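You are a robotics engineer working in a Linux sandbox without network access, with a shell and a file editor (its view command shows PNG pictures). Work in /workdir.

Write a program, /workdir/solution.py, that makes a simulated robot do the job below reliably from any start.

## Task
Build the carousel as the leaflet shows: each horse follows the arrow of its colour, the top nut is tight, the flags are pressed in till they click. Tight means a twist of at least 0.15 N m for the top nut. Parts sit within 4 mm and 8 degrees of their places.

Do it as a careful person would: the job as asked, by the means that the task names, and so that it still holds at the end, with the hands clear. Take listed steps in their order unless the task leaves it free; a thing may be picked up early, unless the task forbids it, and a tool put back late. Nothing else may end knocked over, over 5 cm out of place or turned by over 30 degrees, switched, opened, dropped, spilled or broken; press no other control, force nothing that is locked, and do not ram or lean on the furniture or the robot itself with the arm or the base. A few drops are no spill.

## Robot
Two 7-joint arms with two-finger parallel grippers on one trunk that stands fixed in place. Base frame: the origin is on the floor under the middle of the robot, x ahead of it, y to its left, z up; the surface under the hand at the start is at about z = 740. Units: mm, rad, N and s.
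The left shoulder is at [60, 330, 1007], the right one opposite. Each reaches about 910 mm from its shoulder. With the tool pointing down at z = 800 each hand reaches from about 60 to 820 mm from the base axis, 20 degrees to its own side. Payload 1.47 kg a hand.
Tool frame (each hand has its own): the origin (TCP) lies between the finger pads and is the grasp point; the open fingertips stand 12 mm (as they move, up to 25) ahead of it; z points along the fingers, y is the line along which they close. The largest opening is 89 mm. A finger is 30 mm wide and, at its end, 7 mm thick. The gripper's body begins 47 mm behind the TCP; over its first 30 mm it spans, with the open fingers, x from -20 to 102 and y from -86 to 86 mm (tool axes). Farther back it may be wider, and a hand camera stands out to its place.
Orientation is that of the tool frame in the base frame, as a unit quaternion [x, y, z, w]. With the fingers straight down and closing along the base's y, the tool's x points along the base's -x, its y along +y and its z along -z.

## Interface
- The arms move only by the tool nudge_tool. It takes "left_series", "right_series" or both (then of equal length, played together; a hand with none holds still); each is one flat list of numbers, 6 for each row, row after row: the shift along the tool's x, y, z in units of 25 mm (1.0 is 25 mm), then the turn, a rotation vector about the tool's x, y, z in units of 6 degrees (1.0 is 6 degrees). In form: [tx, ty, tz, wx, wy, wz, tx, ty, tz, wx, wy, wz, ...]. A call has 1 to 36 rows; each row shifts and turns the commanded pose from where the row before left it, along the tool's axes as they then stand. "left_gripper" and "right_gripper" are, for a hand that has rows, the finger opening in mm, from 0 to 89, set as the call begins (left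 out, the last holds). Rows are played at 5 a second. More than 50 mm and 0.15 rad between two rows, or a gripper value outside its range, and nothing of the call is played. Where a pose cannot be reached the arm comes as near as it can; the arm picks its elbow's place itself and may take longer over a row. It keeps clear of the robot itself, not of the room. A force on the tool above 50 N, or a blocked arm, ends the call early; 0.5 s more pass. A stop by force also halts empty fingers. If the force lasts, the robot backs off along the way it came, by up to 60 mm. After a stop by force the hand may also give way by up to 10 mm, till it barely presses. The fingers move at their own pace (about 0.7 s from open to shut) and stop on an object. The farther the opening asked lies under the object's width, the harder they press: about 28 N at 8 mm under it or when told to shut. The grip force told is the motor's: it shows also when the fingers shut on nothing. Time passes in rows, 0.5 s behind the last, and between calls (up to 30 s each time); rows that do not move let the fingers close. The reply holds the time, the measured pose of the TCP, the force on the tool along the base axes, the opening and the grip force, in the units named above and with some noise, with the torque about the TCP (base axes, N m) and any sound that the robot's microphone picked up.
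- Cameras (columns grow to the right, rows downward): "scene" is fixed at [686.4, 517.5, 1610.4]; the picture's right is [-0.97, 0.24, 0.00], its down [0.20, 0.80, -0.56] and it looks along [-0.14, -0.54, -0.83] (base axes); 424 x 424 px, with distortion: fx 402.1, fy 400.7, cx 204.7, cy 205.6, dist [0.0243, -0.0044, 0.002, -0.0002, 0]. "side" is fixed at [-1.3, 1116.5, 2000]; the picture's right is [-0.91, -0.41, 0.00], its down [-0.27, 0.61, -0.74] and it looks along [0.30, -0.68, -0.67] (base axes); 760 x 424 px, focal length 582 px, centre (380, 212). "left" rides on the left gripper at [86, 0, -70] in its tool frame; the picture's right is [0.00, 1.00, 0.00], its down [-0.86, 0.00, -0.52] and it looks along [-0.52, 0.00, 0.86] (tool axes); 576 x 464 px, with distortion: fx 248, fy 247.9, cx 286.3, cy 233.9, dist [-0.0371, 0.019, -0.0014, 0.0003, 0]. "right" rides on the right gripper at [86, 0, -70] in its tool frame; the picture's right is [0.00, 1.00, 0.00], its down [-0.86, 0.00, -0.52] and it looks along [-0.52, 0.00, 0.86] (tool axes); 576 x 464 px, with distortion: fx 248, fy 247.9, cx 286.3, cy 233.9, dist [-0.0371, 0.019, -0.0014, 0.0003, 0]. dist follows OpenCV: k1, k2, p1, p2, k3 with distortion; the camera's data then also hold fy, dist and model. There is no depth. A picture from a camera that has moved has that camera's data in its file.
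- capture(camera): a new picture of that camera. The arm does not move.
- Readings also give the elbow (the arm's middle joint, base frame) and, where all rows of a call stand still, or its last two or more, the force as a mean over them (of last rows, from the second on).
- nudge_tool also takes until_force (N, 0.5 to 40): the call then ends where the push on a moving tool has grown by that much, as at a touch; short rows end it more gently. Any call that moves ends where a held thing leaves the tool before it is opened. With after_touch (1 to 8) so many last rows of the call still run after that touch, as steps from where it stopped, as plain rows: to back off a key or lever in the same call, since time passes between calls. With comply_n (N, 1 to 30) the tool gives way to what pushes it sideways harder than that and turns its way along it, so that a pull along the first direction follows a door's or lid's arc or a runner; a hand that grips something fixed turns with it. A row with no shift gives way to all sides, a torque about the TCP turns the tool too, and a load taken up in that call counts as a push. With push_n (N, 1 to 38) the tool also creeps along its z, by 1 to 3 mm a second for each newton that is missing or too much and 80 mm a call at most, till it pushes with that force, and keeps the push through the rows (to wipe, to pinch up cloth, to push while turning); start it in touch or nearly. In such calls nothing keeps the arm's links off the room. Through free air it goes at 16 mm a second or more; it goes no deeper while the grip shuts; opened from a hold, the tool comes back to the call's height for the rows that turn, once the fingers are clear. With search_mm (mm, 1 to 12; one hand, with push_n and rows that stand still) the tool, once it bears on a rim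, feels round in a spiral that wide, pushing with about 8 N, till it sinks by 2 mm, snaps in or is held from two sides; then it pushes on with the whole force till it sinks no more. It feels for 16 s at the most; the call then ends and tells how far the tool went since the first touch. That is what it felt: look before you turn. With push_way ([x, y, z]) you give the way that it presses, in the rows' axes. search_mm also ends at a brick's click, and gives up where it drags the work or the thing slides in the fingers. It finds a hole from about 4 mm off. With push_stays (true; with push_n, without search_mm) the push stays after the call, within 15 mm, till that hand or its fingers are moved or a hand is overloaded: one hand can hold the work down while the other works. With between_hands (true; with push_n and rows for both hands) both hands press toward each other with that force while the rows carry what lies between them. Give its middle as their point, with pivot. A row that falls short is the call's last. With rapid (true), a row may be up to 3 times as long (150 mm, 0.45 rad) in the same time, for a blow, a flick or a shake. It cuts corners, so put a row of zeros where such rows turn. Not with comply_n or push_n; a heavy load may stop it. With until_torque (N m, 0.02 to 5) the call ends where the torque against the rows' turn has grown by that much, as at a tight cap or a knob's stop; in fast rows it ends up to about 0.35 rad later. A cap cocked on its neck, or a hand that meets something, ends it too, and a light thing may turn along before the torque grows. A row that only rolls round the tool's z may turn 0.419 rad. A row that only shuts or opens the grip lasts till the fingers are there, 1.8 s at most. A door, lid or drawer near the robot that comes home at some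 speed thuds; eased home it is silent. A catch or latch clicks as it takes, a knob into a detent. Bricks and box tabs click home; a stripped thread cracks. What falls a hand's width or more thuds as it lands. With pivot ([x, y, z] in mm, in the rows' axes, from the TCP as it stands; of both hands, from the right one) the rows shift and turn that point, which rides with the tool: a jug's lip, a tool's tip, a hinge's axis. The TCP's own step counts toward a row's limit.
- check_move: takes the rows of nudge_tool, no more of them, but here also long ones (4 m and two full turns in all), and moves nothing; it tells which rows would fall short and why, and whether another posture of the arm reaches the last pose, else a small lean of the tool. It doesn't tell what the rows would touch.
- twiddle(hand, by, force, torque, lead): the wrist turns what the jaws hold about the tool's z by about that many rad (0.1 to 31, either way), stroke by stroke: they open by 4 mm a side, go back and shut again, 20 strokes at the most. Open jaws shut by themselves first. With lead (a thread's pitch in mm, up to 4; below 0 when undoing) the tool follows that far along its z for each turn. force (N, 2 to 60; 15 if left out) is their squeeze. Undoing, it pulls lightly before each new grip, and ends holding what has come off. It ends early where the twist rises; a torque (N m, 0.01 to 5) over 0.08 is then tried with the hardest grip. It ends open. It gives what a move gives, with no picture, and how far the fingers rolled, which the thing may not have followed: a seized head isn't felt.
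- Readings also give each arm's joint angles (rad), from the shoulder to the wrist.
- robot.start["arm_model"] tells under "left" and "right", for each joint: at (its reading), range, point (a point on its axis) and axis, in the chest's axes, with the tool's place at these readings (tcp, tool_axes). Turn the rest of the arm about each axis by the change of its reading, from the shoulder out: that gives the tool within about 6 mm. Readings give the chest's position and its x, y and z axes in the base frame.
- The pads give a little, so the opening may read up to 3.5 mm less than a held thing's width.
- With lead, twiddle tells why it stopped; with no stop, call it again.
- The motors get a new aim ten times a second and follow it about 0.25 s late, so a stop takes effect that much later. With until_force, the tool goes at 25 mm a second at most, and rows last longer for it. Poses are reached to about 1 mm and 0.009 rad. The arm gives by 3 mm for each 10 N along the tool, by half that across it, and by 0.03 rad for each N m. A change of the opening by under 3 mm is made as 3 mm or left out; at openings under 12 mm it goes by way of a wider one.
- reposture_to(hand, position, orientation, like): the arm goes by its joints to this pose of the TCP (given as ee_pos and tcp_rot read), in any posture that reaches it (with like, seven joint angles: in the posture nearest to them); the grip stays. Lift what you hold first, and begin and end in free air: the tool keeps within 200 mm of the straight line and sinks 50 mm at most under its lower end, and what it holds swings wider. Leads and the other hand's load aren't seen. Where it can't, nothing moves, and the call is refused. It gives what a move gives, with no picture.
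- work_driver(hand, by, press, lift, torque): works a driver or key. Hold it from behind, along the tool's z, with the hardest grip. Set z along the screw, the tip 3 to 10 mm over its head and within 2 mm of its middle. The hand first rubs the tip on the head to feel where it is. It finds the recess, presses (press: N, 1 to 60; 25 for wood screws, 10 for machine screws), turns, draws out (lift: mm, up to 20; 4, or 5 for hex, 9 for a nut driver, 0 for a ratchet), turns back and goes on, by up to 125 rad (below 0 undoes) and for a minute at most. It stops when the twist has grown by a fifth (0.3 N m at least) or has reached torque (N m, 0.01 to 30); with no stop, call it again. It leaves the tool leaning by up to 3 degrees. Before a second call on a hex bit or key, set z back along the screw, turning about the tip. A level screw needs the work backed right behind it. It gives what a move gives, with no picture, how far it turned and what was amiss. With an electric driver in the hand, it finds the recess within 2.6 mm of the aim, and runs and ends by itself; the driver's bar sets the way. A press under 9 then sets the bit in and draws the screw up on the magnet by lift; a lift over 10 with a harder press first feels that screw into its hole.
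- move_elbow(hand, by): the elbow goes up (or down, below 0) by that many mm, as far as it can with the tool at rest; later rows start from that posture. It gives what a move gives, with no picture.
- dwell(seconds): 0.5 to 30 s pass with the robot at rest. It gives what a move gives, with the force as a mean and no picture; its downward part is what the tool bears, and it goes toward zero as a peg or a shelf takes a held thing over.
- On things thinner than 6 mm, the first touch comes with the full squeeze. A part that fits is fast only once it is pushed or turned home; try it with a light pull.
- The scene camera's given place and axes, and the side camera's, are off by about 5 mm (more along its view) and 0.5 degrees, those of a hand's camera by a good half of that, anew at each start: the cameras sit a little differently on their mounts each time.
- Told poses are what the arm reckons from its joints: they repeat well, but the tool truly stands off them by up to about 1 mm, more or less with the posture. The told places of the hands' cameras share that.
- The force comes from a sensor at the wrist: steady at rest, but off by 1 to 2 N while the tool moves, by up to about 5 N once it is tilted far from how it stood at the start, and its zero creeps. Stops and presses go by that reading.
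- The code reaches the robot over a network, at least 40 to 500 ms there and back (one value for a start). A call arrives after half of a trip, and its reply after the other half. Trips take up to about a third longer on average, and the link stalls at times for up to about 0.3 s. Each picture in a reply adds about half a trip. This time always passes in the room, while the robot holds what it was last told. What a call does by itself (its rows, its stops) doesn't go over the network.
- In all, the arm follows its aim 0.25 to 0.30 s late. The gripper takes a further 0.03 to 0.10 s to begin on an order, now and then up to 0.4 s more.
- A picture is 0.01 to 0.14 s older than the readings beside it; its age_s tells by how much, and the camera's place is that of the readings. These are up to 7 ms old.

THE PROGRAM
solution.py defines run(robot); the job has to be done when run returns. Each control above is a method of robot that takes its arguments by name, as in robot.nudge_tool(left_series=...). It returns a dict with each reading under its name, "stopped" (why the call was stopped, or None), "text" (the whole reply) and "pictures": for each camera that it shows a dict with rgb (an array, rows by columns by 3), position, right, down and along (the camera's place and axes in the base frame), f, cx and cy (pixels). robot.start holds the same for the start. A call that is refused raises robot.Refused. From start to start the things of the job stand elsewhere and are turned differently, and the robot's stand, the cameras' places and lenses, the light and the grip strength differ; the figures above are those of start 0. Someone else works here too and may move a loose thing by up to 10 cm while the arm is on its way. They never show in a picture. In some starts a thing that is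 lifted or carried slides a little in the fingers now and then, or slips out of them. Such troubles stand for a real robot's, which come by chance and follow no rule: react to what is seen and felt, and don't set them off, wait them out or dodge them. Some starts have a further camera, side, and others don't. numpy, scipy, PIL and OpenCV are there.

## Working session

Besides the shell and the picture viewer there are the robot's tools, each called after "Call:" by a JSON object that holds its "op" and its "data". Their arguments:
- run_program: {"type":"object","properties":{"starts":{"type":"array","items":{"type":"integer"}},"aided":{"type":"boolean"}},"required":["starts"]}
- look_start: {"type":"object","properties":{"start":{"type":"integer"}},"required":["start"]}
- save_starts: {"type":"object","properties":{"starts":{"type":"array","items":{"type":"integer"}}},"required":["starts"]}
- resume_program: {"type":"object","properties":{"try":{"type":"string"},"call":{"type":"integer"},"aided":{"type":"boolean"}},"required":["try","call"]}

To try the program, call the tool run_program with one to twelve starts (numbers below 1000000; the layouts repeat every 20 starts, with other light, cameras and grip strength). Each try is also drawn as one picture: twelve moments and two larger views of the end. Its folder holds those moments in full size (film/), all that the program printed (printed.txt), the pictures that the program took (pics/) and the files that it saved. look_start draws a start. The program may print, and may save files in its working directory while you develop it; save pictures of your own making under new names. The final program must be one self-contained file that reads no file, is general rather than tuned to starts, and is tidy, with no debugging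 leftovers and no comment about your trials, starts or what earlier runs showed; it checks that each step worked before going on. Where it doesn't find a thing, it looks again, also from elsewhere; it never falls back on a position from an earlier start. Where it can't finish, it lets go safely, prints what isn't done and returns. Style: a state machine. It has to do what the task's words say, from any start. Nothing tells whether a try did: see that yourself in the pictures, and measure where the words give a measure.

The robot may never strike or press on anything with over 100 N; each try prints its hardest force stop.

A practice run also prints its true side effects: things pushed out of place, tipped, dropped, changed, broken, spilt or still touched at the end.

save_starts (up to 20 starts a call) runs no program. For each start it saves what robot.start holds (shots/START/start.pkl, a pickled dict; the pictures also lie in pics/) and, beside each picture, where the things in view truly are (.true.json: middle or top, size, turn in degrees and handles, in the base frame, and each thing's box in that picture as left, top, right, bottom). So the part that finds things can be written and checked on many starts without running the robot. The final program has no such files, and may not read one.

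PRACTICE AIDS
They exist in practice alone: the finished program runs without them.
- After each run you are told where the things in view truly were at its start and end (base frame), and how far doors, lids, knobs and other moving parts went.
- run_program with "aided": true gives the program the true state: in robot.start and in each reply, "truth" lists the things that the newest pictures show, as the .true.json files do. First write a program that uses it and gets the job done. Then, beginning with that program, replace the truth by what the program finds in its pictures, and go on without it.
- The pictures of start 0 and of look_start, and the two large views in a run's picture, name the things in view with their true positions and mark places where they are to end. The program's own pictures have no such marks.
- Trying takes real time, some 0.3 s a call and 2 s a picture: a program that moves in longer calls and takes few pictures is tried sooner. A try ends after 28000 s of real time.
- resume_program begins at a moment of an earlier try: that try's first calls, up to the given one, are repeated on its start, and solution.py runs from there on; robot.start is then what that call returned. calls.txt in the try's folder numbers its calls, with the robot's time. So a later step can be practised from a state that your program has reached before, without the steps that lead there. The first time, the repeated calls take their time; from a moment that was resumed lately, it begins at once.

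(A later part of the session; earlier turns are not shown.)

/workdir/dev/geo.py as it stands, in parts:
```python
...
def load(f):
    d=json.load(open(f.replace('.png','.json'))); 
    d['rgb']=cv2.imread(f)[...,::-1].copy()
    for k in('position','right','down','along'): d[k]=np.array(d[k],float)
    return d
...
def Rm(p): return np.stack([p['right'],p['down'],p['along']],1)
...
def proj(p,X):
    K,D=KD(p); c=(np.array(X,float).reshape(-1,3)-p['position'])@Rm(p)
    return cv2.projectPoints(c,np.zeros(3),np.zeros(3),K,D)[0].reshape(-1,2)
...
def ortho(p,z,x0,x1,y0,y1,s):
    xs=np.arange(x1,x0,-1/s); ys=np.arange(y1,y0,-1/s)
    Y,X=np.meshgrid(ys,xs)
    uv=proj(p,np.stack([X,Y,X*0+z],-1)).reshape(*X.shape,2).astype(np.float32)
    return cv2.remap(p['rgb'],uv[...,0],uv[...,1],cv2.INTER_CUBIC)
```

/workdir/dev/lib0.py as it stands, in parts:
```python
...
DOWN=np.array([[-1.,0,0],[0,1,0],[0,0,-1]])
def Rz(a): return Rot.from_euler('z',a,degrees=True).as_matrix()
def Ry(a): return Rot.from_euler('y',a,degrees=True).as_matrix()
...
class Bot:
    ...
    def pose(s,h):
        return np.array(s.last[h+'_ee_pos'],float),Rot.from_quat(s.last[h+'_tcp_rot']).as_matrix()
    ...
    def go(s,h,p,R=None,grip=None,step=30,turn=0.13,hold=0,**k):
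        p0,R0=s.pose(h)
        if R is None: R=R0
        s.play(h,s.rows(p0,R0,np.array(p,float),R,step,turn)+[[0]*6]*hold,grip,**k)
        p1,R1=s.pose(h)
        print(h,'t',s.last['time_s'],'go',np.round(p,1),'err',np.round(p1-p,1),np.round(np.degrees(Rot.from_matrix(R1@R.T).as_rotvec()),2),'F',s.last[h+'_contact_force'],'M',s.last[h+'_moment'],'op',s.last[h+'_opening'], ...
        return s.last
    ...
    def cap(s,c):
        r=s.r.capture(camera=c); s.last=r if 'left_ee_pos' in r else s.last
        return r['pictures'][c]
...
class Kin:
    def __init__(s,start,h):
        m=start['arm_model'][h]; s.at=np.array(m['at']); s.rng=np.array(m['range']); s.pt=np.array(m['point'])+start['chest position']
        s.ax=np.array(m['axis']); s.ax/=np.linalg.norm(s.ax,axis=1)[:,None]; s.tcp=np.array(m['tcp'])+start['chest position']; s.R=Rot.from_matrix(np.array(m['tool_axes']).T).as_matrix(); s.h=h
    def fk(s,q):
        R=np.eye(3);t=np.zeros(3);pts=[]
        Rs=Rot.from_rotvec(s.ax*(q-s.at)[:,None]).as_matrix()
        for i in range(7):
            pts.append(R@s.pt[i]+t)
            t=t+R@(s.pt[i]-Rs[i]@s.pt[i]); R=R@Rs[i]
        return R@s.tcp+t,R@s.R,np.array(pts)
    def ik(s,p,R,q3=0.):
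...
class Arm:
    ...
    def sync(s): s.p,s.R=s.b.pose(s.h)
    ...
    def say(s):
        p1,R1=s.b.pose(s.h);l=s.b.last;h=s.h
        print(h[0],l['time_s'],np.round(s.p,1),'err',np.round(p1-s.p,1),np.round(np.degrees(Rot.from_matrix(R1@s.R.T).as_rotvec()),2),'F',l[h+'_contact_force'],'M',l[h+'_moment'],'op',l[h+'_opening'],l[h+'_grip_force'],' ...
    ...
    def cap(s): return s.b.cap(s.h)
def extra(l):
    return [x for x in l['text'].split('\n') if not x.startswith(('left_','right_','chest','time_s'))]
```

Call:
{"op": "run_program", "data": {"starts": [0]}}

```text
start 0: the program ran to its end; ended at 91 s after 73 calls; force stops 1, the hardest at 50 N; side effects: none; picture: runs/004_start0/film.png
truly, at the start (base frame, mm): striped column middle [578.0, -305.0, 793.0], turned -90.0 degrees; pink horse middle [483.0, 335.0, 800.0], turned -90.0 degrees; white horse middle [568.0, 255.0, 800.0], turned -90.0 degrees; teal horse middle [483.0, 255.0, 800.0], turned -90.0 degrees; pink horse middle [483.0, 175.0, 800.0], turned -90.0 degrees; white horse middle [568.0, 335.0, 800.0], turned -90.0 degrees; teal horse middle [568.0, 175.0, 800.0], turned -90.0 degrees; canopy disc middle [663.0, -185.0, 772.0], turned -90.0 degrees; striped roof middle [503.0, -165.0, 770.0], turned -90.0 degrees; top nut middle [488.0, -290.0, 766.0], turned 90.0 degrees; flag peg middle [658.0, 343.0, 774.0], turned -90.0 degrees; flag peg middle [658.0, 301.0, 774.0], turned -90.0 degrees; flag peg middle [658.0, 259.0, 774.0], turned -90.0 degrees; flag peg middle [658.0, 217.0, 774.0], turned -90.0 degrees; flag peg middle [658.0, 175.0, 774.0], turned -90.0 degrees; flag peg middle [658.0, 133.0, 774.0], turned -90.0 degrees
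truly, at the end (base frame, mm): striped column middle [578.0, -305.0, 793.0], turned -90.0 degrees; pink horse middle [483.0, 335.0, 800.0], turned -90.0 degrees; white horse middle [568.0, 255.0, 800.0], turned -90.0 degrees; teal horse middle [483.0, 255.0, 800.0], turned -90.0 degrees; pink horse middle [483.0, 175.0, 800.0], turned -90.0 degrees; white horse middle [568.0, 335.0, 800.0], turned -90.0 degrees; teal horse middle [568.0, 175.0, 800.0], turned -90.0 degrees; canopy disc middle [663.0, -185.0, 772.0], turned -90.0 degrees; striped roof middle [503.0, -165.0, 770.0], turned -90.0 degrees; top nut middle [488.0, -290.0, 766.0], turned 90.0 degrees; flag peg middle [658.0, 343.0, 774.0], turned -90.0 degrees; flag peg middle [658.0, 301.0, 774.0], turned -90.0 degrees; flag peg middle [658.0, 259.0, 774.0], turned -90.0 degrees; flag peg middle [658.0, 217.0, 774.0], turned -90.0 degrees; flag peg middle [658.0, 175.0, 774.0], turned -90.0 degrees; flag peg middle [658.0, 133.0, 774.0], turned -90.0 degrees
]
r 67.6 [558.3  15.2 960. ] err [-10.6 -43.5 -33.7] [ 0.06 -0.1  -0.41] F [-0.1, 0.1, 0.0] M [-0.04, -0.03, 0.0] op 88.8 0.0 el [170.1, -206.0, 1253.9]
r 69.7 [ 576.   -64.3 1010. ] err [-10.9 -43.9 -33.1] [ 0.26  0.02 -0.25] F [-0.4, 0.2, 0.4] M [-0.03, -0.06, -0.01] op 88.8 0.0 el [161.9, -237.9, 1270.9]
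r 75.0 [ 500. -100. 1000.] err [-10.6 -43.5 -34. ] [ 0.14 -0.08  0.13] F [-0.1, 0.1, 0.3] M [-0.02, 0.0, -0.01] op 88.8 0.1 el [107.0, -310.0, 1300.1]
STOP stopped in row 9 (right hand): the force on the tool passed its limit at 50 N (the readings are from after the stop); the commanded pose is now the measured one
r 77.7 [470. -40. 800.] err [ -8.9 -44.9 -26.1] [-0.16  0.16 -1.78] F [-0.3, 0.3, 1.6] M [-0.01, -0.05, 0.0] op 6.1 0.2 el [170.0, -232.0, 1265.9]
STOP stopped in row 2 (right hand): the force on the tool changed by as much as was asked; the commanded pose now lies on the row's line, as far along as the tool got
r 79.0 [470. -40. 740.] err [ -9.1 -44.8  33.9] [ 0.    0.16 -0.  ] F [-0.1, 0.4, 0.6] M [-0.03, 0.03, 0.01] op 6.1 0.0 el [170.0, -232.0, 1265.9]
["right joints allow a turn about the tool's z of: [4.712, -2.793]", 'stops so far: 1, the hardest at 50 N', "stopped in row 2 (right hand): the force on the tool changed by as much as was asked; the commanded pose now lies on the row's line, as far along as the tool got"]
r 79.9 [460.9 -84.8 773.9] err [ 0.3 -0.1 -0.1] [-0.08 -0.08 -0.16] F [-0.4, -0.4, 2.7] M [0.02, -0.03, 0.01] op 5.6 0.2 el [170.0, -232.0, 1265.9]
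r 80.9 [460.9 -84.8 776.9] err [ 0.1 -0.2 -1.2] [-0.08 -0.08 -0.16] F [0.0, 0.1, 0.1] M [-0.02, 0.01, 0.0] op 6.1 0.1 el [168.9, -233.2, 1267.0]
r 83.9 [460.9 -84.8 776.9] err [ 0.6 -0.1 -3.3] [ 0.16 -0.16 -0.  ] F [-3.8, -1.5, 10.5] M [-0.02, 0.07, 0.0] op 6.1 0.4 el [169.9, -231.9, 1265.8]
["right joints allow a turn about the tool's z of: [4.712, -2.793]", 'stops so far: 1, the hardest at 50 N']
r 84.9 [460.9 -84.8 776.9] err [ 0.6 -0.1 -3.3] [ 0.16 -0.16 -0.  ] F [-3.7, -1.6, 10.4] M [0.01, 0.08, 0.01] op 6.1 1.2 el [169.9, -231.9, 1265.8]
r 85.9 [460.9 -84.8 786.9] err [ 0.  -1.1 -7.7] [-0.   -0.16 -0.16] F [0.2, -0.1, -0.2] M [0.01, 0.03, 0.0] op 6.1 0.1 el [166.9, -235.1, 1268.0]
r 87.2 [460.9 -84.8 836.9] err [-0.3 -0.4 -7.9] [-0.   -0.16 -0.16] F [0.0, 0.0, -0.1] M [0.0, 0.01, -0.01] op 6.1 0.0 el [146.1, -258.0, 1283.2]
r 89.6 [460.9 -84.8 836.9] err [-0.3 -0.4 -8.1] [-0.   -0.   -0.16] F [0.1, 0.2, -0.1] M [-0.05, 0.02, -0.01] op 88.8 0.1 el [146.1, -257.0, 1283.0]
```

```bash
cd /workdir; head -c 6500 runs/004_start0/printed.txt
```

```text
repo left 3.0 [400, 420, 1050] [-0.26 -0.43 -0.    2.22  0.    1.35 -2.35] 0.0 [-0.279, -0.436, 0.019, 2.225, 0.007, 1.351, -2.36] [400.0, 419.7, 1049.8] [-12.9, 308.0, 1295.1] None
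repo right 5.1 [520, -100, 1000] [ 0.46  0.13  0.    1.79  0.    1.22 -2.68] 0.0 [0.456, 0.134, 0.009, 1.782, -0.003, 1.229, -2.676] [520.5, -99.7, 1000.6] [141.9, -288.9, 1289.9] None
r 6.9 [560.  20. 980.] err [ 0.6  0.4 -0.5] [-0.23  0.11  0.  ] F [0.2, -0.6, 0.2] M [0.09, 0.04, -0.01] op 88.8 0.0 el [215.0, -229.1, 1240.0]
r 7.8 [560.  20. 980.] err [ 0.4  0.1 -0.4] [-0.11  0.11  0.  ] F [-0.2, -0.6, 0.4] M [0.08, -0.01, 0.0] op 88.8 0.1 el [214.9, -229.0, 1241.0]
r 8.8 [560.  20. 980.] err [ 0.4  0.1 -0.4] [-0.11  0.11  0.  ] F [0.2, -0.4, 0.3] M [0.06, 0.03, -0.01] op 88.8 0.0 el [214.9, -229.0, 1241.0]
r 9.8 [560.  20. 980.] err [ 0.4  0.1 -0.4] [-0.11  0.11  0.  ] F [-0.3, -0.4, 0.0] M [0.06, -0.04, 0.0] op 88.8 0.1 el [214.9, -229.0, 1241.0]
r 12.5 [560.  20. 980.] err [ 0.4  0.1 -0.4] [-0.11  0.11  0.  ] F [-0.2, -0.1, 0.0] M [0.01, -0.02, 0.0] op 88.8 0.0 el [214.9, -229.0, 1241.0]
r 13.5 [560.2  20.  980. ] err [ 0.2  0.1 -0.4] [-0.11  0.11  0.  ] F [0.2, -0.2, 0.3] M [0.03, 0.03, -0.01] op 88.8 0.1 el [214.9, -229.0, 1241.0]
r 14.5 [560.4  20.  980. ] err [-0.   0.1 -0.4] [-0.11  0.11  0.  ] F [0.1, -0.2, 0.1] M [0.03, 0.01, -0.01] op 88.8 0.2 el [214.9, -229.0, 1241.0]
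r 15.4 [560.6  20.  980. ] err [-0.2  0.1 -0.4] [-0.11  0.11  0.  ] F [-0.2, -0.4, 0.0] M [0.06, -0.02, -0.01] op 88.8 0.0 el [214.9, -229.0, 1241.0]
r 16.4 [560.8  20.  980. ] err [-0.4  0.1 -0.4] [-0.11  0.11  0.  ] F [-0.1, -0.2, 0.0] M [0.03, 0.0, -0.01] op 88.8 0.0 el [214.9, -229.0, 1241.0]
r 17.4 [561.  20. 980.] err [ 0.2 -0.3 -0.3] [-0.11  0.11  0.  ] F [0.1, -0.1, 0.2] M [0.0, 0.03, 0.0] op 88.8 0.1 el [214.9, -229.1, 1240.1]
r 18.4 [561.2  20.  980. ] err [-0.  -0.2 -0.2] [-0.11  0.11  0.  ] F [-0.1, -0.1, 0.2] M [0.01, 0.0, 0.01] op 88.8 0.1 el [214.9, -229.1, 1240.1]
r 19.4 [561.2  19.8 980. ] err [-0.   0.  -0.2] [-0.11  0.11  0.  ] F [-0.1, 0.2, 0.1] M [-0.03, 0.0, 0.0] op 88.8 0.0 el [214.9, -229.1, 1240.1]
r 20.4 [561.2  19.6 980. ] err [-0.   0.2 -0.2] [-0.11  0.11  0.  ] F [-0.1, -0.3, 0.3] M [0.05, -0.01, 0.01] op 88.8 0.0 el [214.9, -229.1, 1240.1]
r 21.4 [561.2  19.4 980. ] err [-0.   0.4 -0.2] [-0.11  0.11  0.  ] F [-0.1, 0.0, 0.0] M [0.0, -0.01, 0.01] op 88.8 0.1 el [214.9, -229.1, 1240.1]
r 22.3 [561.2  19.2 980. ] err [-0.   0.6 -0.2] [-0.11  0.11  0.  ] F [0.0, 0.0, 0.1] M [0.0, 0.01, 0.0] op 88.8 0.0 el [214.9, -229.1, 1240.1]
r 23.3 [561.2  19.  980. ] err [-0.  -0.5 -0.1] [-0.11  0.11  0.  ] F [-0.2, 0.0, 0.3] M [0.0, -0.02, 0.0] op 88.8 0.1 el [215.0, -230.0, 1241.0]
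r 24.3 [561.2  18.8 980. ] err [-0.  -0.2 -0.3] [-0.11  0.11  0.  ] F [0.0, 0.0, 0.2] M [0.0, 0.01, -0.01] op 88.8 0.1 el [215.0, -230.0, 1241.0]
r 25.3 [561.2  18.8 980. ] err [-0.  -0.2 -0.2] [-0.11  0.11 -0.15] F [-0.1, 0.0, 0.4] M [0.0, 0.0, -0.01] op 88.8 0.0 el [215.0, -230.0, 1241.0]
r 26.2 [561.2  18.8 980. ] err [-0.1 -0.2 -0.2] [-0.11  0.11 -0.3 ] F [-0.4, -0.1, 0.3] M [0.0, -0.05, 0.0] op 88.8 0.1 el [215.0, -230.0, 1241.0]
r 27.2 [561.2  18.8 980. ] err [-0.  -0.2 -0.2] [-0.12  0.11  0.01] F [0.1, 0.0, 0.3] M [-0.02, 0.03, -0.01] op 88.8 0.0 el [215.0, -230.0, 1241.0]
r 28.1 [561.2  18.8 980. ] err [-0.  -0.2 -0.2] [-0.12  0.11 -0.14] F [0.0, 0.1, 0.1] M [-0.02, 0.01, -0.01] op 88.8 0.0 el [215.0, -230.0, 1241.0]
r 29.1 [561.2  18.8 980. ] err [-0.  -0.2 -0.2] [-0.12  0.11 -0.29] F [-0.1, 0.2, -0.4] M [-0.04, 0.0, -0.01] op 88.8 0.1 el [215.0, -230.0, 1241.0]
r 30.1 [561.2  18.8 980. ] err [-0.  -0.2 -0.2] [-0.12  0.11  0.13] F [-0.1, 0.1, 0.3] M [-0.03, -0.02, -0.01] op 88.8 0.0 el [215.0, -230.0, 1241.0]
r 31.1 [561.2  18.8 980. ] err [-0.  -0.2 -0.2] [-0.12 -0.04  0.13] F [-0.3, 0.1, 0.0] M [-0.02, -0.04, -0.01] op 88.8 0.0 el [215.0, -230.0, 1241.0]
r 32.0 [561.2  18.8 980. ] err [-0.  -0.2 -0.2] [-0.12 -0.19  0.13] F [0.0, 0.3, 0.3] M [-0.06, 0.0, -0.01] op 88.8 0.1 el [215.0, -230.0, 1241.0]
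r 33.0 [561.2  18.8 980. ] err [ 0.1 -0.2 -0.4] [-0.    0.12  0.13] F [-0.2, 0.0, -0.1] M [0.0, -0.01, -0.01] op 88.8 0.0 el [215.8, -229.9, 1240.1]
r 34.1 [561.2  18.8 980. ] err [ 0.1 -0.3 -0.2] [-0.   -0.03  0.13] F [-0.4, 0.1, -0.1] M [-0.01, -0.04, 0.0] op 88.8 0.1 el [215.8, -229.9, 1240.1]
r 35.1 [561.2  18.8 980. ] err [ 0.1 -0.3 -0.2] [-0.   -0.18  0.13] F [-0.1, -0.5, -0.2] M [0.06, -0.01, 0.0] op 88.8 0.1 el [215.8, -229.9, 1240.1]
r 36.0 [561.2  18.8 980. ] err [ 0.2 -0.4 -0.2] [0.11 0.13 0.13] F [0.1, 0.0, -0.4] M [-0.02, 0.03, 0.0] op 88.8 0.0 el [218.0, -229.1, 1238.0]
r 37.2 [561.2  18.8 978. ] err [-0.  -0.1 -0.1] [0.11 0.25 0.13] F [0.1, 0.2, -0.2] M [-0.03, 0.04, 0.0] op 88.8 0.0 el [218.0, -229.1, 1238.0]
r 38.4 [561.2  18.8 976. ] err [ 0.1 -0.1 -0.4] [0.11 0.25 0.13] F [-0.2, 0.0, 0.2] M [-0.01, -0.03, -0.01] op 88.8 0.1 el [218.0, -229.1, 1238.0]
r 39.6 [561.2  18.8 974. ] err [ 0.1 -0.2 -0.5] [0.11 0.25 0.13] F [0.0, 0.0, 0.0] M [0.0, 0.0, 0.0] op 88.8 0.0 el [218.0, -229.1, 1238.0]
r 40.7 [561.2  18.8 972. ] err [-0.1 -0.2  0.5] [0.11 0.25 0.13] F [-0.2, 0.2, 0.0] M [-0.03, -0.03, 0.0] op 88.8 0.0 el [218.0, -229.1, 1238.0]
r 41.9 [570.  45. 960.] err [-0.1 -0.2 -0.1] [-0.23  0.23  0.  ] F [-0.1, -0.1, 0.1] M [0.01, 0.0, -0.01] op 88.8 0.0 el [231.1, -213.0, 1221.0]
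r 43.9 [ 510.  -10. 1010.] err [-0.4 -0.5  0.4] [-0.11  0.11  0.  ] F [-0.1, -0.2, 0.2] M [0.02, -0.01, 0.0] op 88.8 0.0 el [166.2, -262.0, 1276.9]
r 47.5 [601.7  49.8 960. ] err [ 0.1 -0.5  0.1] [-0.06 -0.1   0.16] F [-0.2, 0.2, 0.1] M [-0.05, -0.02, 0.0] op 88.8 0.1 el [250.1, -194.0, 1191.1]
r 49.5 [ 524.    74.3 1010. ] err [-0.2 -0.6 -1. ] [-0.11 -0.2   0.16] F [0.0, 0.2, -0.4] M [-0.03, 0.0, 0.0] op 88.8 0.1 el [199.1, -203.0, 1238.0]
r 53.1 [621.7  24.8 960. ] err [-0.4 -0.  -1. ] [-0.02  0.26 -0.25] F [0.1, -0.4, 0.1] M [0.04, 0.0, -0.01] op 88.8 0.1 el [253.0, -189.1, 1184.1]
r 54.9 [ 604.   104.3 1010. ] err [  5.3 -29.4 -19.2] [ 0.   0.  -0.1] F [-0.3, 0.0, -0.2] M [0.0, -0.04, 0.0] op 88.8 0.1 el [285.0, -164.0, 1109.0]
r 57.8 [610.  -5. 960.] err [  5.4 -29.3 -18.7] [ 0.23  0.11 -0.  ] F [-0.6, -0.1, 0.0] M [0.01, -0.08, 0.0] op 88.8 0.1 el [228.9, -213.0, 1221.9]
r 59.9 [ 670.   50. 1010.] err [-10.9 -42.9 -32.5] [ 0.11  0.   -0.  ] F [-0.1, -0.3, 0.1] M [0.04, -0.01, -0.01] op 88.8 0.0 el [302.1, -191.0, 1111.0]
r 62.7 [578.3  -9.8 960. ] err [-11.2 -43.3 -32.3] [ 0.31  0.08 -0.16] F [0.0, 0.1, -0.6] M [0.0, 0.01, 0.0] op
```

```bash
cd /workdir; cat > dev/cal1.py <<'E'
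import sys,glob; sys.path.insert(0,'dev')
from geo import *
from scipy.optimize import least_squares
P=[load(f) for f in sorted(glob.glob('runs/004_start0/pics/*_right.png'))][1:13]
def hole(p,X):
    c=np.array(X,float)
    for it,rad in enumerate((9,6,6)):
        s=5;o=ortho(p,c[2],c[0]-rad,c[0]+rad,c[1]-rad,c[1]+rad,s).astype(float).max(2)
        xs=np.arange(c[0]+rad,c[0]-rad,-1/s); ys=np.arange(c[1]+rad,c[1]-rad,-1/s)
        bg=np.percentile(o,75);w=np.clip((bg*0.8-o)/(bg*0.5),0,1)
        if w.sum()<100: return None
        c=np.array([w.sum(1)@xs/w.sum(),w.sum(0)@ys/w.sum(),c[2]])
    a=(o<(bg+o.min())/2).sum()/25
    return proj(p,c)[0],a
obs=[]
for i,p in enumerate(P):
    for k in range(6):
        X=[588+54*np.cos(k*np.pi/3),20+54*np.sin(k*np.pi/3),773]
        uv=proj(p,X)[0]
        if not(10<uv[0]<566 and 10<uv[1]<270): continue
        h=hole(p,X)
        if h and 25<h[1]<60: obs.append((i,k,*h))
def corr(p,d):
    q=dict(p);R=Rm(p);q['position']=p['position']+R@d[:3];R=R@Rot.from_rotvec(d[3:6]).as_matrix()
    q['right'],q['down'],q['along']=R.T;return q
def res(v):
    Q=[corr(p,v[:6]) for p in P]
    return np.r_[np.concatenate([proj(Q[i],[v[6]+v[9]*np.cos(k*np.pi/3+v[10]),v[7]+v[9]*np.sin(k*np.pi/3+v[10]),v[8]])[0]-uv for i,k,uv,a in obs]),v[:3]/3*0.2,v[3:6]/0.005*0.2]
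r=least_squares(res,[0,0,0,0,0,0,588,20,773,54,0],loss='soft_l1',f_scale=0.3)
print(r.x.round(4),len(obs),np.sqrt(np.mean([o[3] for o in obs])))
e=r.fun[:-6].reshape(-1,2)
for i in range(len(P)): print(i,P[i]['position'],[tuple(e[j].round(2).tolist()) for j,o in enumerate(obs) if o[0]==i])
np.save('dev/cal_r0.npy',r.x[:6])
E
python3 dev/cal1.py
```

```text
[ 7.591000e-01 -2.036300e+00  6.787000e-01  4.000000e-03  1.500000e-03
 -2.400000e-03  5.973924e+02  2.059430e+01  7.631257e+02  5.304380e+01
  1.800000e-03] 40 5.350981218430878
0 [ 483.4   45.  1029.2] [(0.11, -0.11), (-0.02, -0.14), (0.05, -0.22), (-0.02, -0.29), (0.04, -0.12)]
1 [ 423.3  -10.2 1079.7] [(-1.26, 0.28)]
2 [ 557.5  124.1 1029.3] [(0.1, 0.12), (0.01, 0.15), (0.09, 0.16), (0.18, 0.05), (0.14, 0.05), (-0.18, -0.08)]
3 [ 479.8  148.6 1080. ] [(-0.06, 0.05), (-0.01, -0.01), (0.04, 0.08), (0.01, -0.06), (-0.01, 0.03)]
4 [ 664.    99.8 1028.3] [(-0.12, 0.15), (-0.22, 0.14), (-0.18, 0.1), (-0.09, 0.11)]
5 [ 652.   149.7 1061.2] [(0.07, -0.02), (-0.04, -0.21), (0.1, -0.01), (0.11, -0.07), (0.12, -0.03)]
6 [ 701.1  -34.1 1010.5] [(0.06, -0.16), (-0.03, -0.02), (-0.06, -0.08)]
7 [ 744.7    6.8 1046.9] [(-0.06, -0.31), (-0.01, -0.03), (-0.01, -0.18)]
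8 [ 609.8 -127.9  996.8] [(0.05, 0.08), (0.07, 0.13), (0.0, 0.18)]
9 [ 688.  -152.6 1046. ] [(-0.0, 0.03), (0.09, 0.01)]
10 [ 503.2 -102.7  996.2] [(0.05, 0.03), (-0.06, 0.07), (-0.05, 0.01)]
11 [ 521.1 -182.7 1046.2] []
```

```bash
cd /workdir; sed -i 's/X=\[588+54\*np.cos(k\*np.pi\/3),20+54\*np.sin(k\*np.pi\/3),773\]/X=[597+53*np.cos(k*np.pi\/3),20+53*np.sin(k*np.pi\/3),765]/; s/25<h\[1\]<60/20<h[1]<60/' dev/cal1.py; python3 dev/cal1.py; cat >> dev/cal1.py <<'E'
d=r.x[:6]
P3='runs/003_start0/pics/';P2='runs/002_start0/pics/'
C=lambda f:corr(load(f),d)
def U(col,row,x,y): return [430-(x-616*col)/2.2-0.5,390-(y-704*row)/2.2-0.5]
a,b,c,e,f,g=[C(P3+'%03d_right.png'%i) for i in(26,28,32,35,39,42)]
print('rod top',tri([(a,U(0,0,318,135)),(b,U(1,0,931,226))]))
print('rod foot',tri([(a,U(0,0,317,326)),(b,U(1,0,933,568))]))
print('near hole',tri([(a,U(0,0,316,423)),(b,U(1,0,933,679))]))
print('disc hub',tri([(c,U(2,0,1582,174)),(g,U(2,1,1545,1029))]),onz(g,[U(2,1,1545,1029)],784))
print('disc hole',tri([(c,U(2,0,1590,242)),(g,U(2,1,1545,1261))]))
print('col',onz(f,[U(1,1,928,1044)],837),'roof',onz(c,[U(2,0,1546,287)],791))
cv2.imwrite('v/a.png',np.vstack([np.hstack([ortho(Q,z,x-w,x+w,y-w,y+w,250/w)[:500,:500] for Q,z,x,y,w in row]) for row in [[(a,r.x[8],598,20,100),(g,769,663,-185,100),(g,784,663,-185,25)],[(f,837,578,-305,25),(c,791,503,-165,25),(a,r.x[8],545,20,25)]]])[...,::-1])
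E
python3 dev/cal1.py | tail -6
```

```text
[ 4.607000e-01 -1.673500e+00  2.770000e-02  3.300000e-03  2.400000e-03
 -1.500000e-03  5.973884e+02  2.054340e+01  7.640931e+02  5.299020e+01
  7.000000e-04] 67 5.453028735304785
0 [ 483.4   45.  1029.2] [(1.33, 0.3), (0.01, -0.17), (-0.09, -0.18), (0.01, -0.26), (-0.09, -0.34), (-0.05, -0.19)]
1 [ 423.3  -10.2 1079.7] [(-1.22, 0.17), (0.08, -0.01), (0.1, 0.06), (0.14, 0.06), (0.14, 0.05), (0.07, 0.1)]
2 [ 557.5  124.1 1029.3] [(0.02, 0.09), (-0.04, 0.15), (0.08, 0.16), (0.15, 0.03), (0.09, 0.02), (-0.25, -0.12)]
3 [ 479.8  148.6 1080. ] [(-0.15, -0.03), (-0.08, -0.06), (0.02, 0.04), (-0.01, -0.11), (-0.05, -0.05), (0.05, -0.04)]
4 [ 664.    99.8 1028.3] [(-0.12, 0.15), (-0.18, 0.14), (-0.17, 0.07), (-0.08, 0.1), (1.56, 0.4), (-0.13, 0.08)]
5 [ 652.   149.7 1061.2] [(0.05, -0.05), (-0.01, -0.23), (0.12, -0.06), (0.1, -0.14), (-0.99, 0.25), (0.07, -0.09)]
6 [ 701.1  -34.1 1010.5] [(0.1, -0.16), (-0.03, -0.05), (-0.0, 0.01), (-0.09, -0.01), (0.01, -0.04), (-0.03, -0.07)]
7 [ 744.7    6.8 1046.9] [(-0.01, -0.34), (0.02, -0.08), (0.02, -0.11), (0.59, -0.06), (-0.04, -0.08), (0.0, -0.21)]
8 [ 609.8 -127.9  996.8] [(0.04, 0.06), (0.04, 0.11), (0.1, 0.14), (-0.02, 0.11), (-0.01, 0.05), (0.04, 0.18)]
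9 [ 688.  -152.6 1046. ] [(0.03, -0.02), (-0.04, -0.02), (0.06, 0.03), (-0.07, -0.08), (0.13, -0.04)]
10 [ 503.2 -102.7  996.2] [(0.04, -0.03), (-0.03, -0.05), (-0.11, -0.02), (-0.01, 0.04), (-0.03, -0.03)]
11 [ 521.1 -182.7 1046.2] [(-0.14, 0.11), (-0.03, 0.14), (-0.06, 0.19)]
rod top [597.14105523  20.53728022 914.95297301]
rod foot [595.2064384   20.332865   769.52767928]
near hole [542.83835805  20.57349688 769.83241442]
disc hub [ 662.20311494 -184.34804059  780.92273581] [[ 660.99601667 -184.20723294  784.        ]]
disc hole [ 597.98345473 -184.42930984  766.61387479]
col [[ 576.13269353 -304.26766638  837.        ]] roof [[ 497.25927699 -164.93294467  791.        ]]
```

View /workdir/v/a.png

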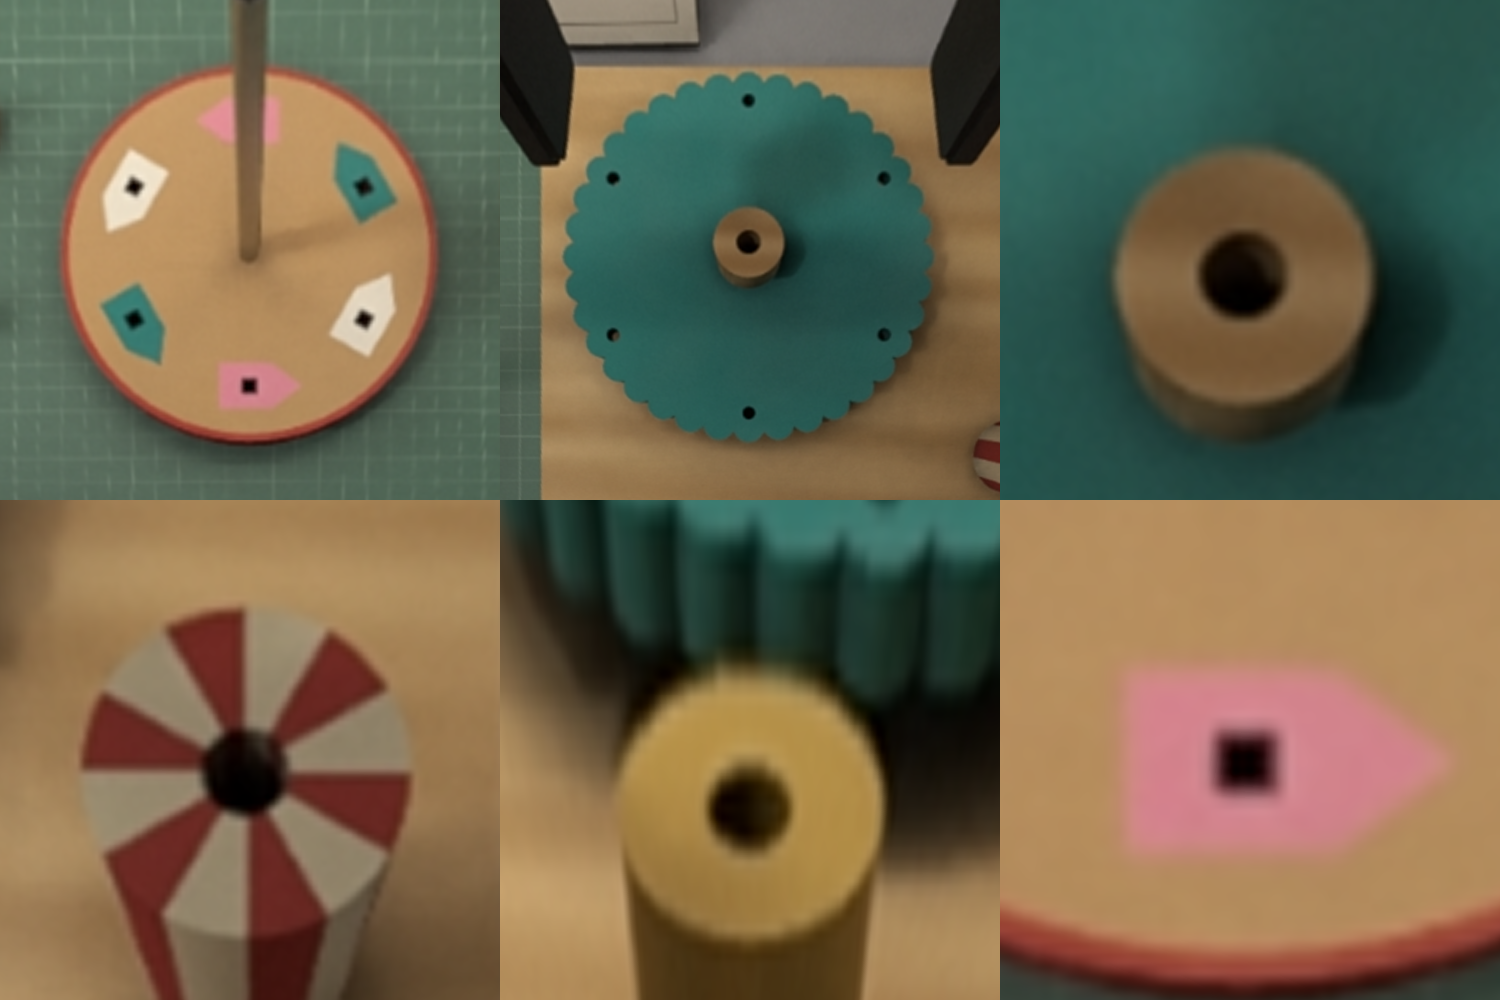

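```bash
cd /workdir; python3 - <<'E'
import sys,pickle; sys.path.insert(0,'dev')
from lib0 import *
d=pickle.load(open('shots/0/start.pkl','rb'))
k=Kin(d,'left')
for p in [(483,335,856),(568,335,856),(568,335,1000),(483,335,1000),(568,175,856)]:
    for q3 in (-0.5,-0.9,-1.2,-1.5):
        q,e=k.ik(np.array(p,float),DOWN,q3); print(p,q3,np.round(q,2),round(e,4),k.fk(q)[2][3].round())
import cv2
for s in range(20):
    o=[]
    for c in('left','right'):
        im=cv2.imread(f'shots/{s}/pics/000_{c}.png'); g=im.astype(float).mean(2); gs=cv2.GaussianBlur(g,(0,0),0.8)
        m=np.hypot(cv2.Sobel(gs,-1,1,0),cv2.Sobel(gs,-1,0,1))/8
        o.append((round(np.percentile(m,99.5)/np.percentile(g,90),3),round(np.median(np.abs(g-cv2.GaussianBlur(g,(0,0),1.5))),1),round(np.percentile(g,90))))
    print(s,*[tuple(map(float,x)) for x in o])
E
```

```text
(483, 335, 856) -0.5 [ 1.27  0.08 -1.29  2.36  0.13  0.78  3.02] 0.0187 [ 120.  308. 1298.]
(483, 335, 856) -0.9 [ 1.94 -1.99 -1.1   2.24 -1.65  2.19 -2.23] 0.0003 [203. 572. 908.]
(483, 335, 856) -1.2 [ 1.85 -1.81 -1.2   2.24 -1.54  2.01 -2.22] 0.0 [188. 594. 955.]
(483, 335, 856) -1.5 [ 1.48  0.18 -1.5   2.37  0.26  0.78  2.93] 0.0 [ 117.  278. 1294.]
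(568, 335, 856) -0.5 [ 0.46  0.3  -0.5   2.04  0.19  0.84  3.  ] 0.0 [ 187.  294. 1274.]
(568, 335, 856) -0.9 [ 0.83  0.41 -0.9   2.03  0.41  0.89  2.84] 0.0 [ 189.  250. 1263.]
(568, 335, 856) -1.2 [ 1.06  0.62 -1.2   2.01  0.69  1.01  2.66] 0.0 [ 193.  193. 1235.]
(568, 335, 856) -1.5 [ 1.17  1.03 -1.5   1.96  1.09  1.32  2.43] 0.0 [ 207.  117. 1154.]
(568, 335, 1000) -0.5 [ 0.8   0.17 -0.87  1.81  0.14  1.23  3.02] 0.0071 [ 146.  299. 1290.]
(568, 335, 1000) -0.9 [ 0.84  0.17 -0.92  1.81  0.15  1.23  3.02] 0.0004 [ 145.  297. 1290.]
(568, 335, 1000) -1.2 [ 1.07  0.26 -1.2   1.81  0.26  1.25  2.94] 0.0 [ 148.  270. 1285.]
(568, 335, 1000) -1.5 [ 1.22  0.53 -1.5   1.79  0.55  1.35  2.74] 0.0 [ 162.  205. 1257.]
(483, 335, 1000) -0.5 [ 0.71 -0.23 -0.67  2.13 -0.15  1.19 -3.02] 0.0024 [  62.  372. 1302.]
(483, 335, 1000) -0.9 [ 0.98 -0.3  -0.9   2.13 -0.25  1.21 -2.95] 0.0 [  64.  398. 1297.]
(483, 335, 1000) -1.2 [ 1.52 -0.77 -1.19  2.08 -0.71  1.45 -2.57] 0.0 [ 100.  522. 1231.]
(483, 335, 1000) -1.5 [ 1.52 -0.77 -1.19  2.08 -0.71  1.45 -2.57] 0.0007 [ 100.  521. 1231.]
(568, 175, 856) -0.5 [ 0.76  0.37 -0.5   1.94  0.23  0.88 -3.  ] 0.0 [ 186.  246. 1263.]
(568, 175, 856) -0.9 [ 1.21  0.59 -1.05  1.92  0.61  1.    3.02] 0.0009 [ 168.  173. 1236.]
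(568, 175, 856) -1.2 [ 1.31  0.72 -1.2   1.9   0.77  1.08  2.93] 0.0 [ 161.  142. 1214.]
(568, 175, 856) -1.5 [ 1.41  1.1  -1.5   1.86  1.14  1.38  2.75] 0.0 [ 155.   79. 1135.]
0 (0.203, 1.9, 143.0) (0.236, 0.8, 146.0)
1 (0.262, 1.9, 152.0) (0.252, 1.2, 178.0)
2 (0.25, 1.3, 146.0) (0.222, 1.6, 152.0)
3 (0.242, 1.9, 151.0) (0.249, 1.5, 152.0)
4 (0.252, 1.6, 156.0) (0.221, 1.8, 181.0)
5 (0.274, 1.0, 136.0) (0.247, 0.9, 150.0)
6 (0.243, 1.7, 152.0) (0.229, 1.3, 161.0)
7 (0.211, 0.9, 142.0) (0.214, 0.7, 141.0)
8 (0.256, 1.2, 145.0) (0.258, 1.6, 127.0)
9 (0.234, 1.9, 174.0) (0.215, 0.8, 130.0)
10 (0.238, 1.8, 148.0) (0.228, 0.8, 141.0)
11 (0.241, 2.0, 144.0) (0.241, 1.1, 149.0)
12 (0.275, 1.4, 159.0) (0.232, 1.0, 159.0)
13 (0.205, 0.9, 167.0) (0.234, 0.9, 150.0)
14 (0.233, 1.3, 175.0) (0.22, 0.9, 177.0)
15 (0.232, 1.5, 169.0) (0.229, 0.9, 146.0)
16 (0.228, 1.8, 127.0) (0.261, 1.4, 131.0)
17 (0.231, 1.7, 141.0) (0.227, 0.8, 139.0)
18 (0.242, 1.9, 165.0) (0.231, 1.6, 162.0)
19 (0.244, 1.6, 160.0) (0.266, 1.7, 163.0)
```

```bash
cd /workdir; cat > dev/lib1.py <<'E'
def KD(p): return np.array([[p['f'],0,p['cx']],[0,p.get('fy',p['f']),p['cy']],[0,0,1.]]),np.array(p.get('dist',[0]*5),float)
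def Rm(p): return np.stack([p['right'],p['down'],p['along']],1)
def proj(p,X):
    K,D=KD(p); c=(np.array(X,float).reshape(-1,3)-p['position'])@Rm(p)
    return cv2.projectPoints(c,np.zeros(3),np.zeros(3),K,D)[0].reshape(-1,2)
def ortho(p,z,x0,x1,y0,y1,s):
    xs=np.arange(x1,x0,-1/s); ys=np.arange(y1,y0,-1/s)
    Y,X=np.meshgrid(ys,xs)
    uv=proj(p,np.stack([X,Y,X*0+z],-1)).reshape(*X.shape,2).astype(np.float32)
    return cv2.remap(p['rgb'],uv[...,0],uv[...,1],cv2.INTER_CUBIC)
def hole(p,X):
    c=np.array(X,float)
    for it,rad in enumerate((9,6,6)):
        s=5;o=ortho(p,c[2],c[0]-rad,c[0]+rad,c[1]-rad,c[1]+rad,s).astype(float).max(2)
        xs=np.arange(c[0]+rad,c[0]-rad,-1/s); ys=np.arange(c[1]+rad,c[1]-rad,-1/s)
        bg=np.percentile(o,75);w=np.clip((bg*0.8-o)/(bg*0.5),0,1)
        if w.sum()<100: return None
        c=np.array([w.sum(1)@xs/w.sum(),w.sum(0)@ys/w.sum(),c[2]])
    return proj(p,c)[0],(o<(bg+o.min())/2).sum()/25
def corr(p,d):
    q=dict(p);R=Rm(p);q['position']=p['position']+R@d[:3];R=R@Rot.from_rotvec(d[3:6]).as_matrix()
    q['right'],q['down'],q['along']=R.T;return q
def calib(P):
    obs=[]
    for i,p in enumerate(P):
        for k in range(6):
            X=[598+53*np.cos(k*np.pi/3),20+53*np.sin(k*np.pi/3),767]
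            uv=proj(p,X)[0]
            if not(10<uv[0]<566 and 10<uv[1]<270): continue
            h=hole(p,X)
            if h and 20<h[1]<60: obs.append((i,k,*h))
    def res(v):
        Q=[corr(p,v[:6]) for p in P]
        return np.r_[np.concatenate([proj(Q[i],[v[6]+53*np.cos(k*np.pi/3+v[9]),v[7]+53*np.sin(k*np.pi/3+v[9]),v[8]])[0]-uv for i,k,uv,a in obs]),v[:3]/3*0.1,v[3:6]/0.005*0.1]
    r=least_squares(res,[0,0,0,0,0,0,598,20,767,0],loss='cauchy',f_scale=0.25)
    print('cal',r.x.round(4).tolist(),len(obs),np.median(np.abs(r.fun)).round(3))
    return r.x
def ik2(k,p,R,qnow):
    out=1 if k.h=='left' else -1
    S=k.pt[0]; d=p-S; az=np.arctan2(d[1],d[0]); nrm=np.array([-np.sin(az),np.cos(az),0])*out
    for sw in (0,30,60,90,120):
        best=None
        for q7 in(-2,0,2):
          for dq in ((0,) if sw==0 else (-.7,.7)):
            def f(q):
                a,b,P=k.fk(q); return np.r_[(a-p)/100,Rot.from_matrix(b@R.T).as_rotvec(),((P[3]-S)@nrm-sw)/1000]
            r=least_squares(f,[az*k.ax[0][2]-dq,0.2,dq,1.9,0,1.2,q7],bounds=(k.rng[:,0]+.1,k.rng[:,1]-.1),max_nfev=40)
            if np.linalg.norm(r.fun[:6])<1e-3 and abs(r.fun[6])<.01:
                c=np.abs(r.x[:6]-qnow[:6]).sum()+abs(r.x[2])+(r.x[6]>2.8)*10
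                if best is None or c<best[0]: best=(c,r.x)
        if best and best[0]<10: return best[1]
    raise Exception('no ik')
START=None
class Arm2(Arm):
    def __init__(s,b,h):
        Arm.__init__(s,b,h)
        s.k=Kin(b.r.start if 'arm_model' in b.r.start else START,h)
    def go(s,*a,**k):
        l=Arm.go(s,*a,**k)
        x=[e for e in extra(l) if not e.startswith(('stops so','stopped in')) and 'joints allow' not in e]
        if x: print('    >',x)
        if np.linalg.norm(s.b.pose(s.h)[0]-s.p)>3: print('resync'); s.sync()
        return l
    def to(s,p,R):
        b=s.b;h=s.h;p=np.array(p,float)
        q=ik2(s.k,p,R,np.array(b.last[h+'_joint angles']))
        b.last=b.r.reposture_to(hand=h,position=[float(x) for x in p],orientation=[float(x) for x in Rot.from_matrix(R).as_quat()],like=[float(x) for x in q])
        s.p,s.R=p,R; s.say(); print('    q',b.last[h+'_joint angles'],b.last['stopped'] or '')
    def fine(s,p,R,n=3,tol=0.25):
        for i in range(n):
            m,Rm_=s.b.pose(s.h)
            if i and np.linalg.norm((m-p)[:2])<tol: break
            if i==0: s.go(p,R)
            else: s.go(s.p+0.8*(p-m),R)
    def grip(s,w): s.go(s.p,grip=w,hold=1)
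E
cat > dev/e4.py <<'E'
def run(robot):
    b=Bot(robot); L=Arm2(b,'left'); R=Arm2(b,'right')
    cal={}
    for A,other,park,psis in((R,L,[400,330,1020],(0,-90,-180,-270)),(L,R,[420,-230,1020],(0,90,180,270))):
        other.to(park,Rz(60 if other is L else -60)@DOWN)
        P=[]
        for psi,t in zip(psis,(15,-10,0,-10)):
            Rt=Rz(psi)@Ry(-t)@DOWN
            A.to(np.array([590,20,975])+Rz(psi)@[-20-2*t,25,0],Rt); P.append(A.cap())
        cal[A.h]=calib(P)
    c=cal['right'][6:8]; off=np.r_[c-[598,20],0]
    L.to([568,255,900],DOWN); L.cap()
    L.go([640,238,830]); L.cap()
    L.go([600,238,830],Ry(-25)@DOWN); L.cap()
    L.go([568,255,950],DOWN)
    D=Rz(-90)@DOWN
    R.to(np.array([578,-305,900])+off,D); R.grip(50); R.cap()
    R.fine(np.array([578,-305,847])+off,D); R.cap()
    R.grip(0); R.cap()
    R.go(R.p+[0,0,30],step=10); R.go([578,-250,1030]); R.cap()
    R.to(np.r_[c,1030],D); R.cap()
    L.to([560,130,960],Rz(60)@Ry(-30)@DOWN); L.cap()
    R.fine(np.r_[c,1020],D); L.cap()
    R.go(np.r_[R.p[:2],990],until_force=4,step=3); L.cap()
E
cat dev/lib0.py dev/lib1.py dev/e4.py > solution.py
```

```text
(no output)
```

Call:
{"op": "run_program", "data": {"starts": [12]}}

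```text
start 12: the program crashed; ended at 55 s after 40 calls; force stops 0; side effects: carousel column is still touched; picture: runs/005_start12/film.png
truly, at the start (base frame, mm): striped column middle [578.0, -305.0, 793.0], turned -90.0 degrees; pink horse middle [483.0, 335.0, 800.0], turned -90.0 degrees; white horse middle [568.0, 255.0, 800.0], turned -90.0 degrees; teal horse middle [483.0, 255.0, 800.0], turned -90.0 degrees; pink horse middle [483.0, 175.0, 800.0], turned -90.0 degrees; white horse middle [568.0, 335.0, 800.0], turned -90.0 degrees; teal horse middle [568.0, 175.0, 800.0], turned -90.0 degrees; canopy disc middle [663.0, -185.0, 772.0], turned -90.0 degrees; striped roof middle [503.0, -165.0, 770.0], turned -90.0 degrees; top nut middle [488.0, -290.0, 766.0], turned 90.0 degrees; flag peg middle [658.0, 343.0, 774.0], turned -90.0 degrees; flag peg middle [658.0, 301.0, 774.0], turned -90.0 degrees; flag peg middle [658.0, 259.0, 774.0], turned -90.0 degrees; flag peg middle [658.0, 217.0, 774.0], turned -90.0 degrees; flag peg middle [658.0, 175.0, 774.0], turned -90.0 degrees; flag peg middle [658.0, 133.0, 774.0], turned -90.0 degrees
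truly, at the end (base frame, mm): striped column middle [597.0, 20.0, 975.0], turned -84.0 degrees; pink horse middle [483.0, 335.0, 800.0], turned -90.0 degrees; white horse middle [568.0, 255.0, 800.0], turned -90.0 degrees; teal horse middle [483.0, 255.0, 800.0], turned -90.0 degrees; pink horse middle [483.0, 175.0, 800.0], turned -90.0 degrees; white horse middle [568.0, 335.0, 800.0], turned -90.0 degrees; teal horse middle [568.0, 175.0, 800.0], turned -90.0 degrees; canopy disc middle [663.0, -185.0, 772.0], turned -90.0 degrees; striped roof middle [503.0, -165.0, 770.0], turned -90.0 degrees; top nut middle [488.0, -290.0, 766.0], turned 90.0 degrees; flag peg middle [658.0, 343.0, 774.0], turned -90.0 degrees; flag peg middle [658.0, 301.0, 774.0], turned -90.0 degrees; flag peg middle [658.0, 259.0, 774.0], turned -90.0 degrees; flag peg middle [658.0, 217.0, 774.0], turned -90.0 degrees; flag peg middle [658.0, 175.0, 774.0], turned -90.0 degrees; flag peg middle [658.0, 133.0, 774.0], turned -90.0 degrees
 M [0.0, -0.02, 0.0] op 88.7 0.1 el [159.9, 337.9, 1286.9]
r 44.1 [ 577.6 -306.3  900. ] err [ 0.2  0.  -0.5] [-0.24  0.08 -0.16] F [0.4, 0.0, -0.1] M [0.01, 0.05, 0.01] op 88.7 0.1 el [178.0, -324.9, 1280.1]
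    q [0.047, 0.229, 0.0, 1.955, -0.003, 0.958, -1.52] 
r 45.5 [ 577.6 -306.3  900. ] err [ 0.1  0.1 -0.3] [-0.16 -0.   -0.16] F [0.0, 0.0, 0.1] M [0.01, -0.01, 0.01] op 50.0 0.0 el [177.0, -323.9, 1280.0]
r 46.7 [ 577.6 -306.3  847. ] err [ 0.3 -0.3 -0.3] [-0.24  0.08 -0.16] F [0.2, 0.1, 0.4] M [-0.01, 0.02, 0.01] op 50.0 0.1 el [198.8, -324.1, 1269.9]
r 47.5 [ 577.4 -306.1  847.2] err [ 0.2 -0.6 -0.4] [-0.16 -0.   -0.16] F [0.2, 0.2, 0.1] M [-0.01, 0.03, 0.01] op 50.0 0.0 el [198.8, -324.1, 1269.9]
r 48.3 [ 577.4 -305.7  847.4] err [ 0.   0.1 -0.5] [-0.16 -0.   -0.16] F [-0.1, 0.2, 0.2] M [-0.01, -0.02, 0.01] op 50.0 0.0 el [198.2, -324.1, 1270.0]
r 49.8 [ 577.4 -305.7  847.4] err [-0.3 -0.1  0.7] [-0.16 -0.   -0.16] F [0.3, 0.3, 0.7] M [-0.02, 0.03, 0.01] op 34.0 27.9 el [198.0, -324.0, 1271.0]
r 51.1 [ 577.4 -305.7  877.4] err [-0.3 -0.1 -0.1] [-0.16 -0.   -0.16] F [0.4, 0.0, -0.5] M [0.02, 0.05, 0.0] op 34.0 27.8 el [185.2, -324.0, 1277.2]
r 52.9 [ 578. -250. 1030.] err [-0.2  0.6 -0.4] [-0.24  0.08 -0.16] F [0.2, 0.3, -0.6] M [-0.03, 0.03, 0.0] op 34.0 28.1 el [156.2, -316.9, 1288.2]
r 54.8 [ 597.6   18.7 1030. ] err [-0.2  0.1 -0.9] [-0.16 -0.    0.16] F [0.1, 0.0, -0.6] M [0.01, 0.01, 0.01] op 33.7 28.1 el [245.9, -212.0, 1206.9]
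    q [0.557, 0.658, 0.035, 0.937, -0.023, 1.548, -0.99] 
Traceback (most recent call last):
  File "solution.py", line 187, in run
    L.to([560,130,960],Rz(60)@Ry(-30)@DOWN); L.cap()
    ~~~~^^^^^^^^^^^^^^^^^^^^^^^^^^^^^^^^^^^
  File "solution.py", line 157, in to
    b.last=b.r.reposture_to(hand=h,position=[float(x) for x in p],orientation=[float(x) for x in Rot.from_matrix(R).as_quat()],like=[float(x) for x in q])
           ~~~~~~~~~~~~~~~~^^^^^^^^^^^^^^^^^^^^^^^^^^^^^^^^^^^^^^^^^^^^^^^^^^^^^^^^^^^^^^^^^^^^^^^^^^^^^^^^^^^^^^^^^^^^^^^^^^^^^^^^^^^^^^^^^^^^^^^^^^^^^^^
Refused: it found no way there; nothing moved
```

```bash
cd /workdir; grep cal runs/005_start12/printed.txt; tail -1 runs/005_start12/calls.txt; ls runs/005_start12/pics/*.png | xargs -n1 basename | tr '\n' ' '
```

```text
cal [1.8732, -0.5747, -2.408, -0.0002, 0.0014, -0.0057, 597.6058, 18.6988, 767.4838, 0.002] 22 0.064
cal [2.2165, -0.7124, 6.2003, 0.0001, 0.0023, 0.0035, 597.0208, 20.2842, 768.4842, 0.0027] 23 0.075
Traceback (most recent call last):
39 54.8 s capture
000_left.png 000_right.png 000_scene.png 000_side.png 003_right.png 006_right.png 008_right.png 011_right.png 015_left.png 017_left.png 020_left.png 022_left.png 025_left.png 027_left.png 029_left.png 034_right.png 039_right.png 041_right.png 044_right.png 047_right.png 
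```

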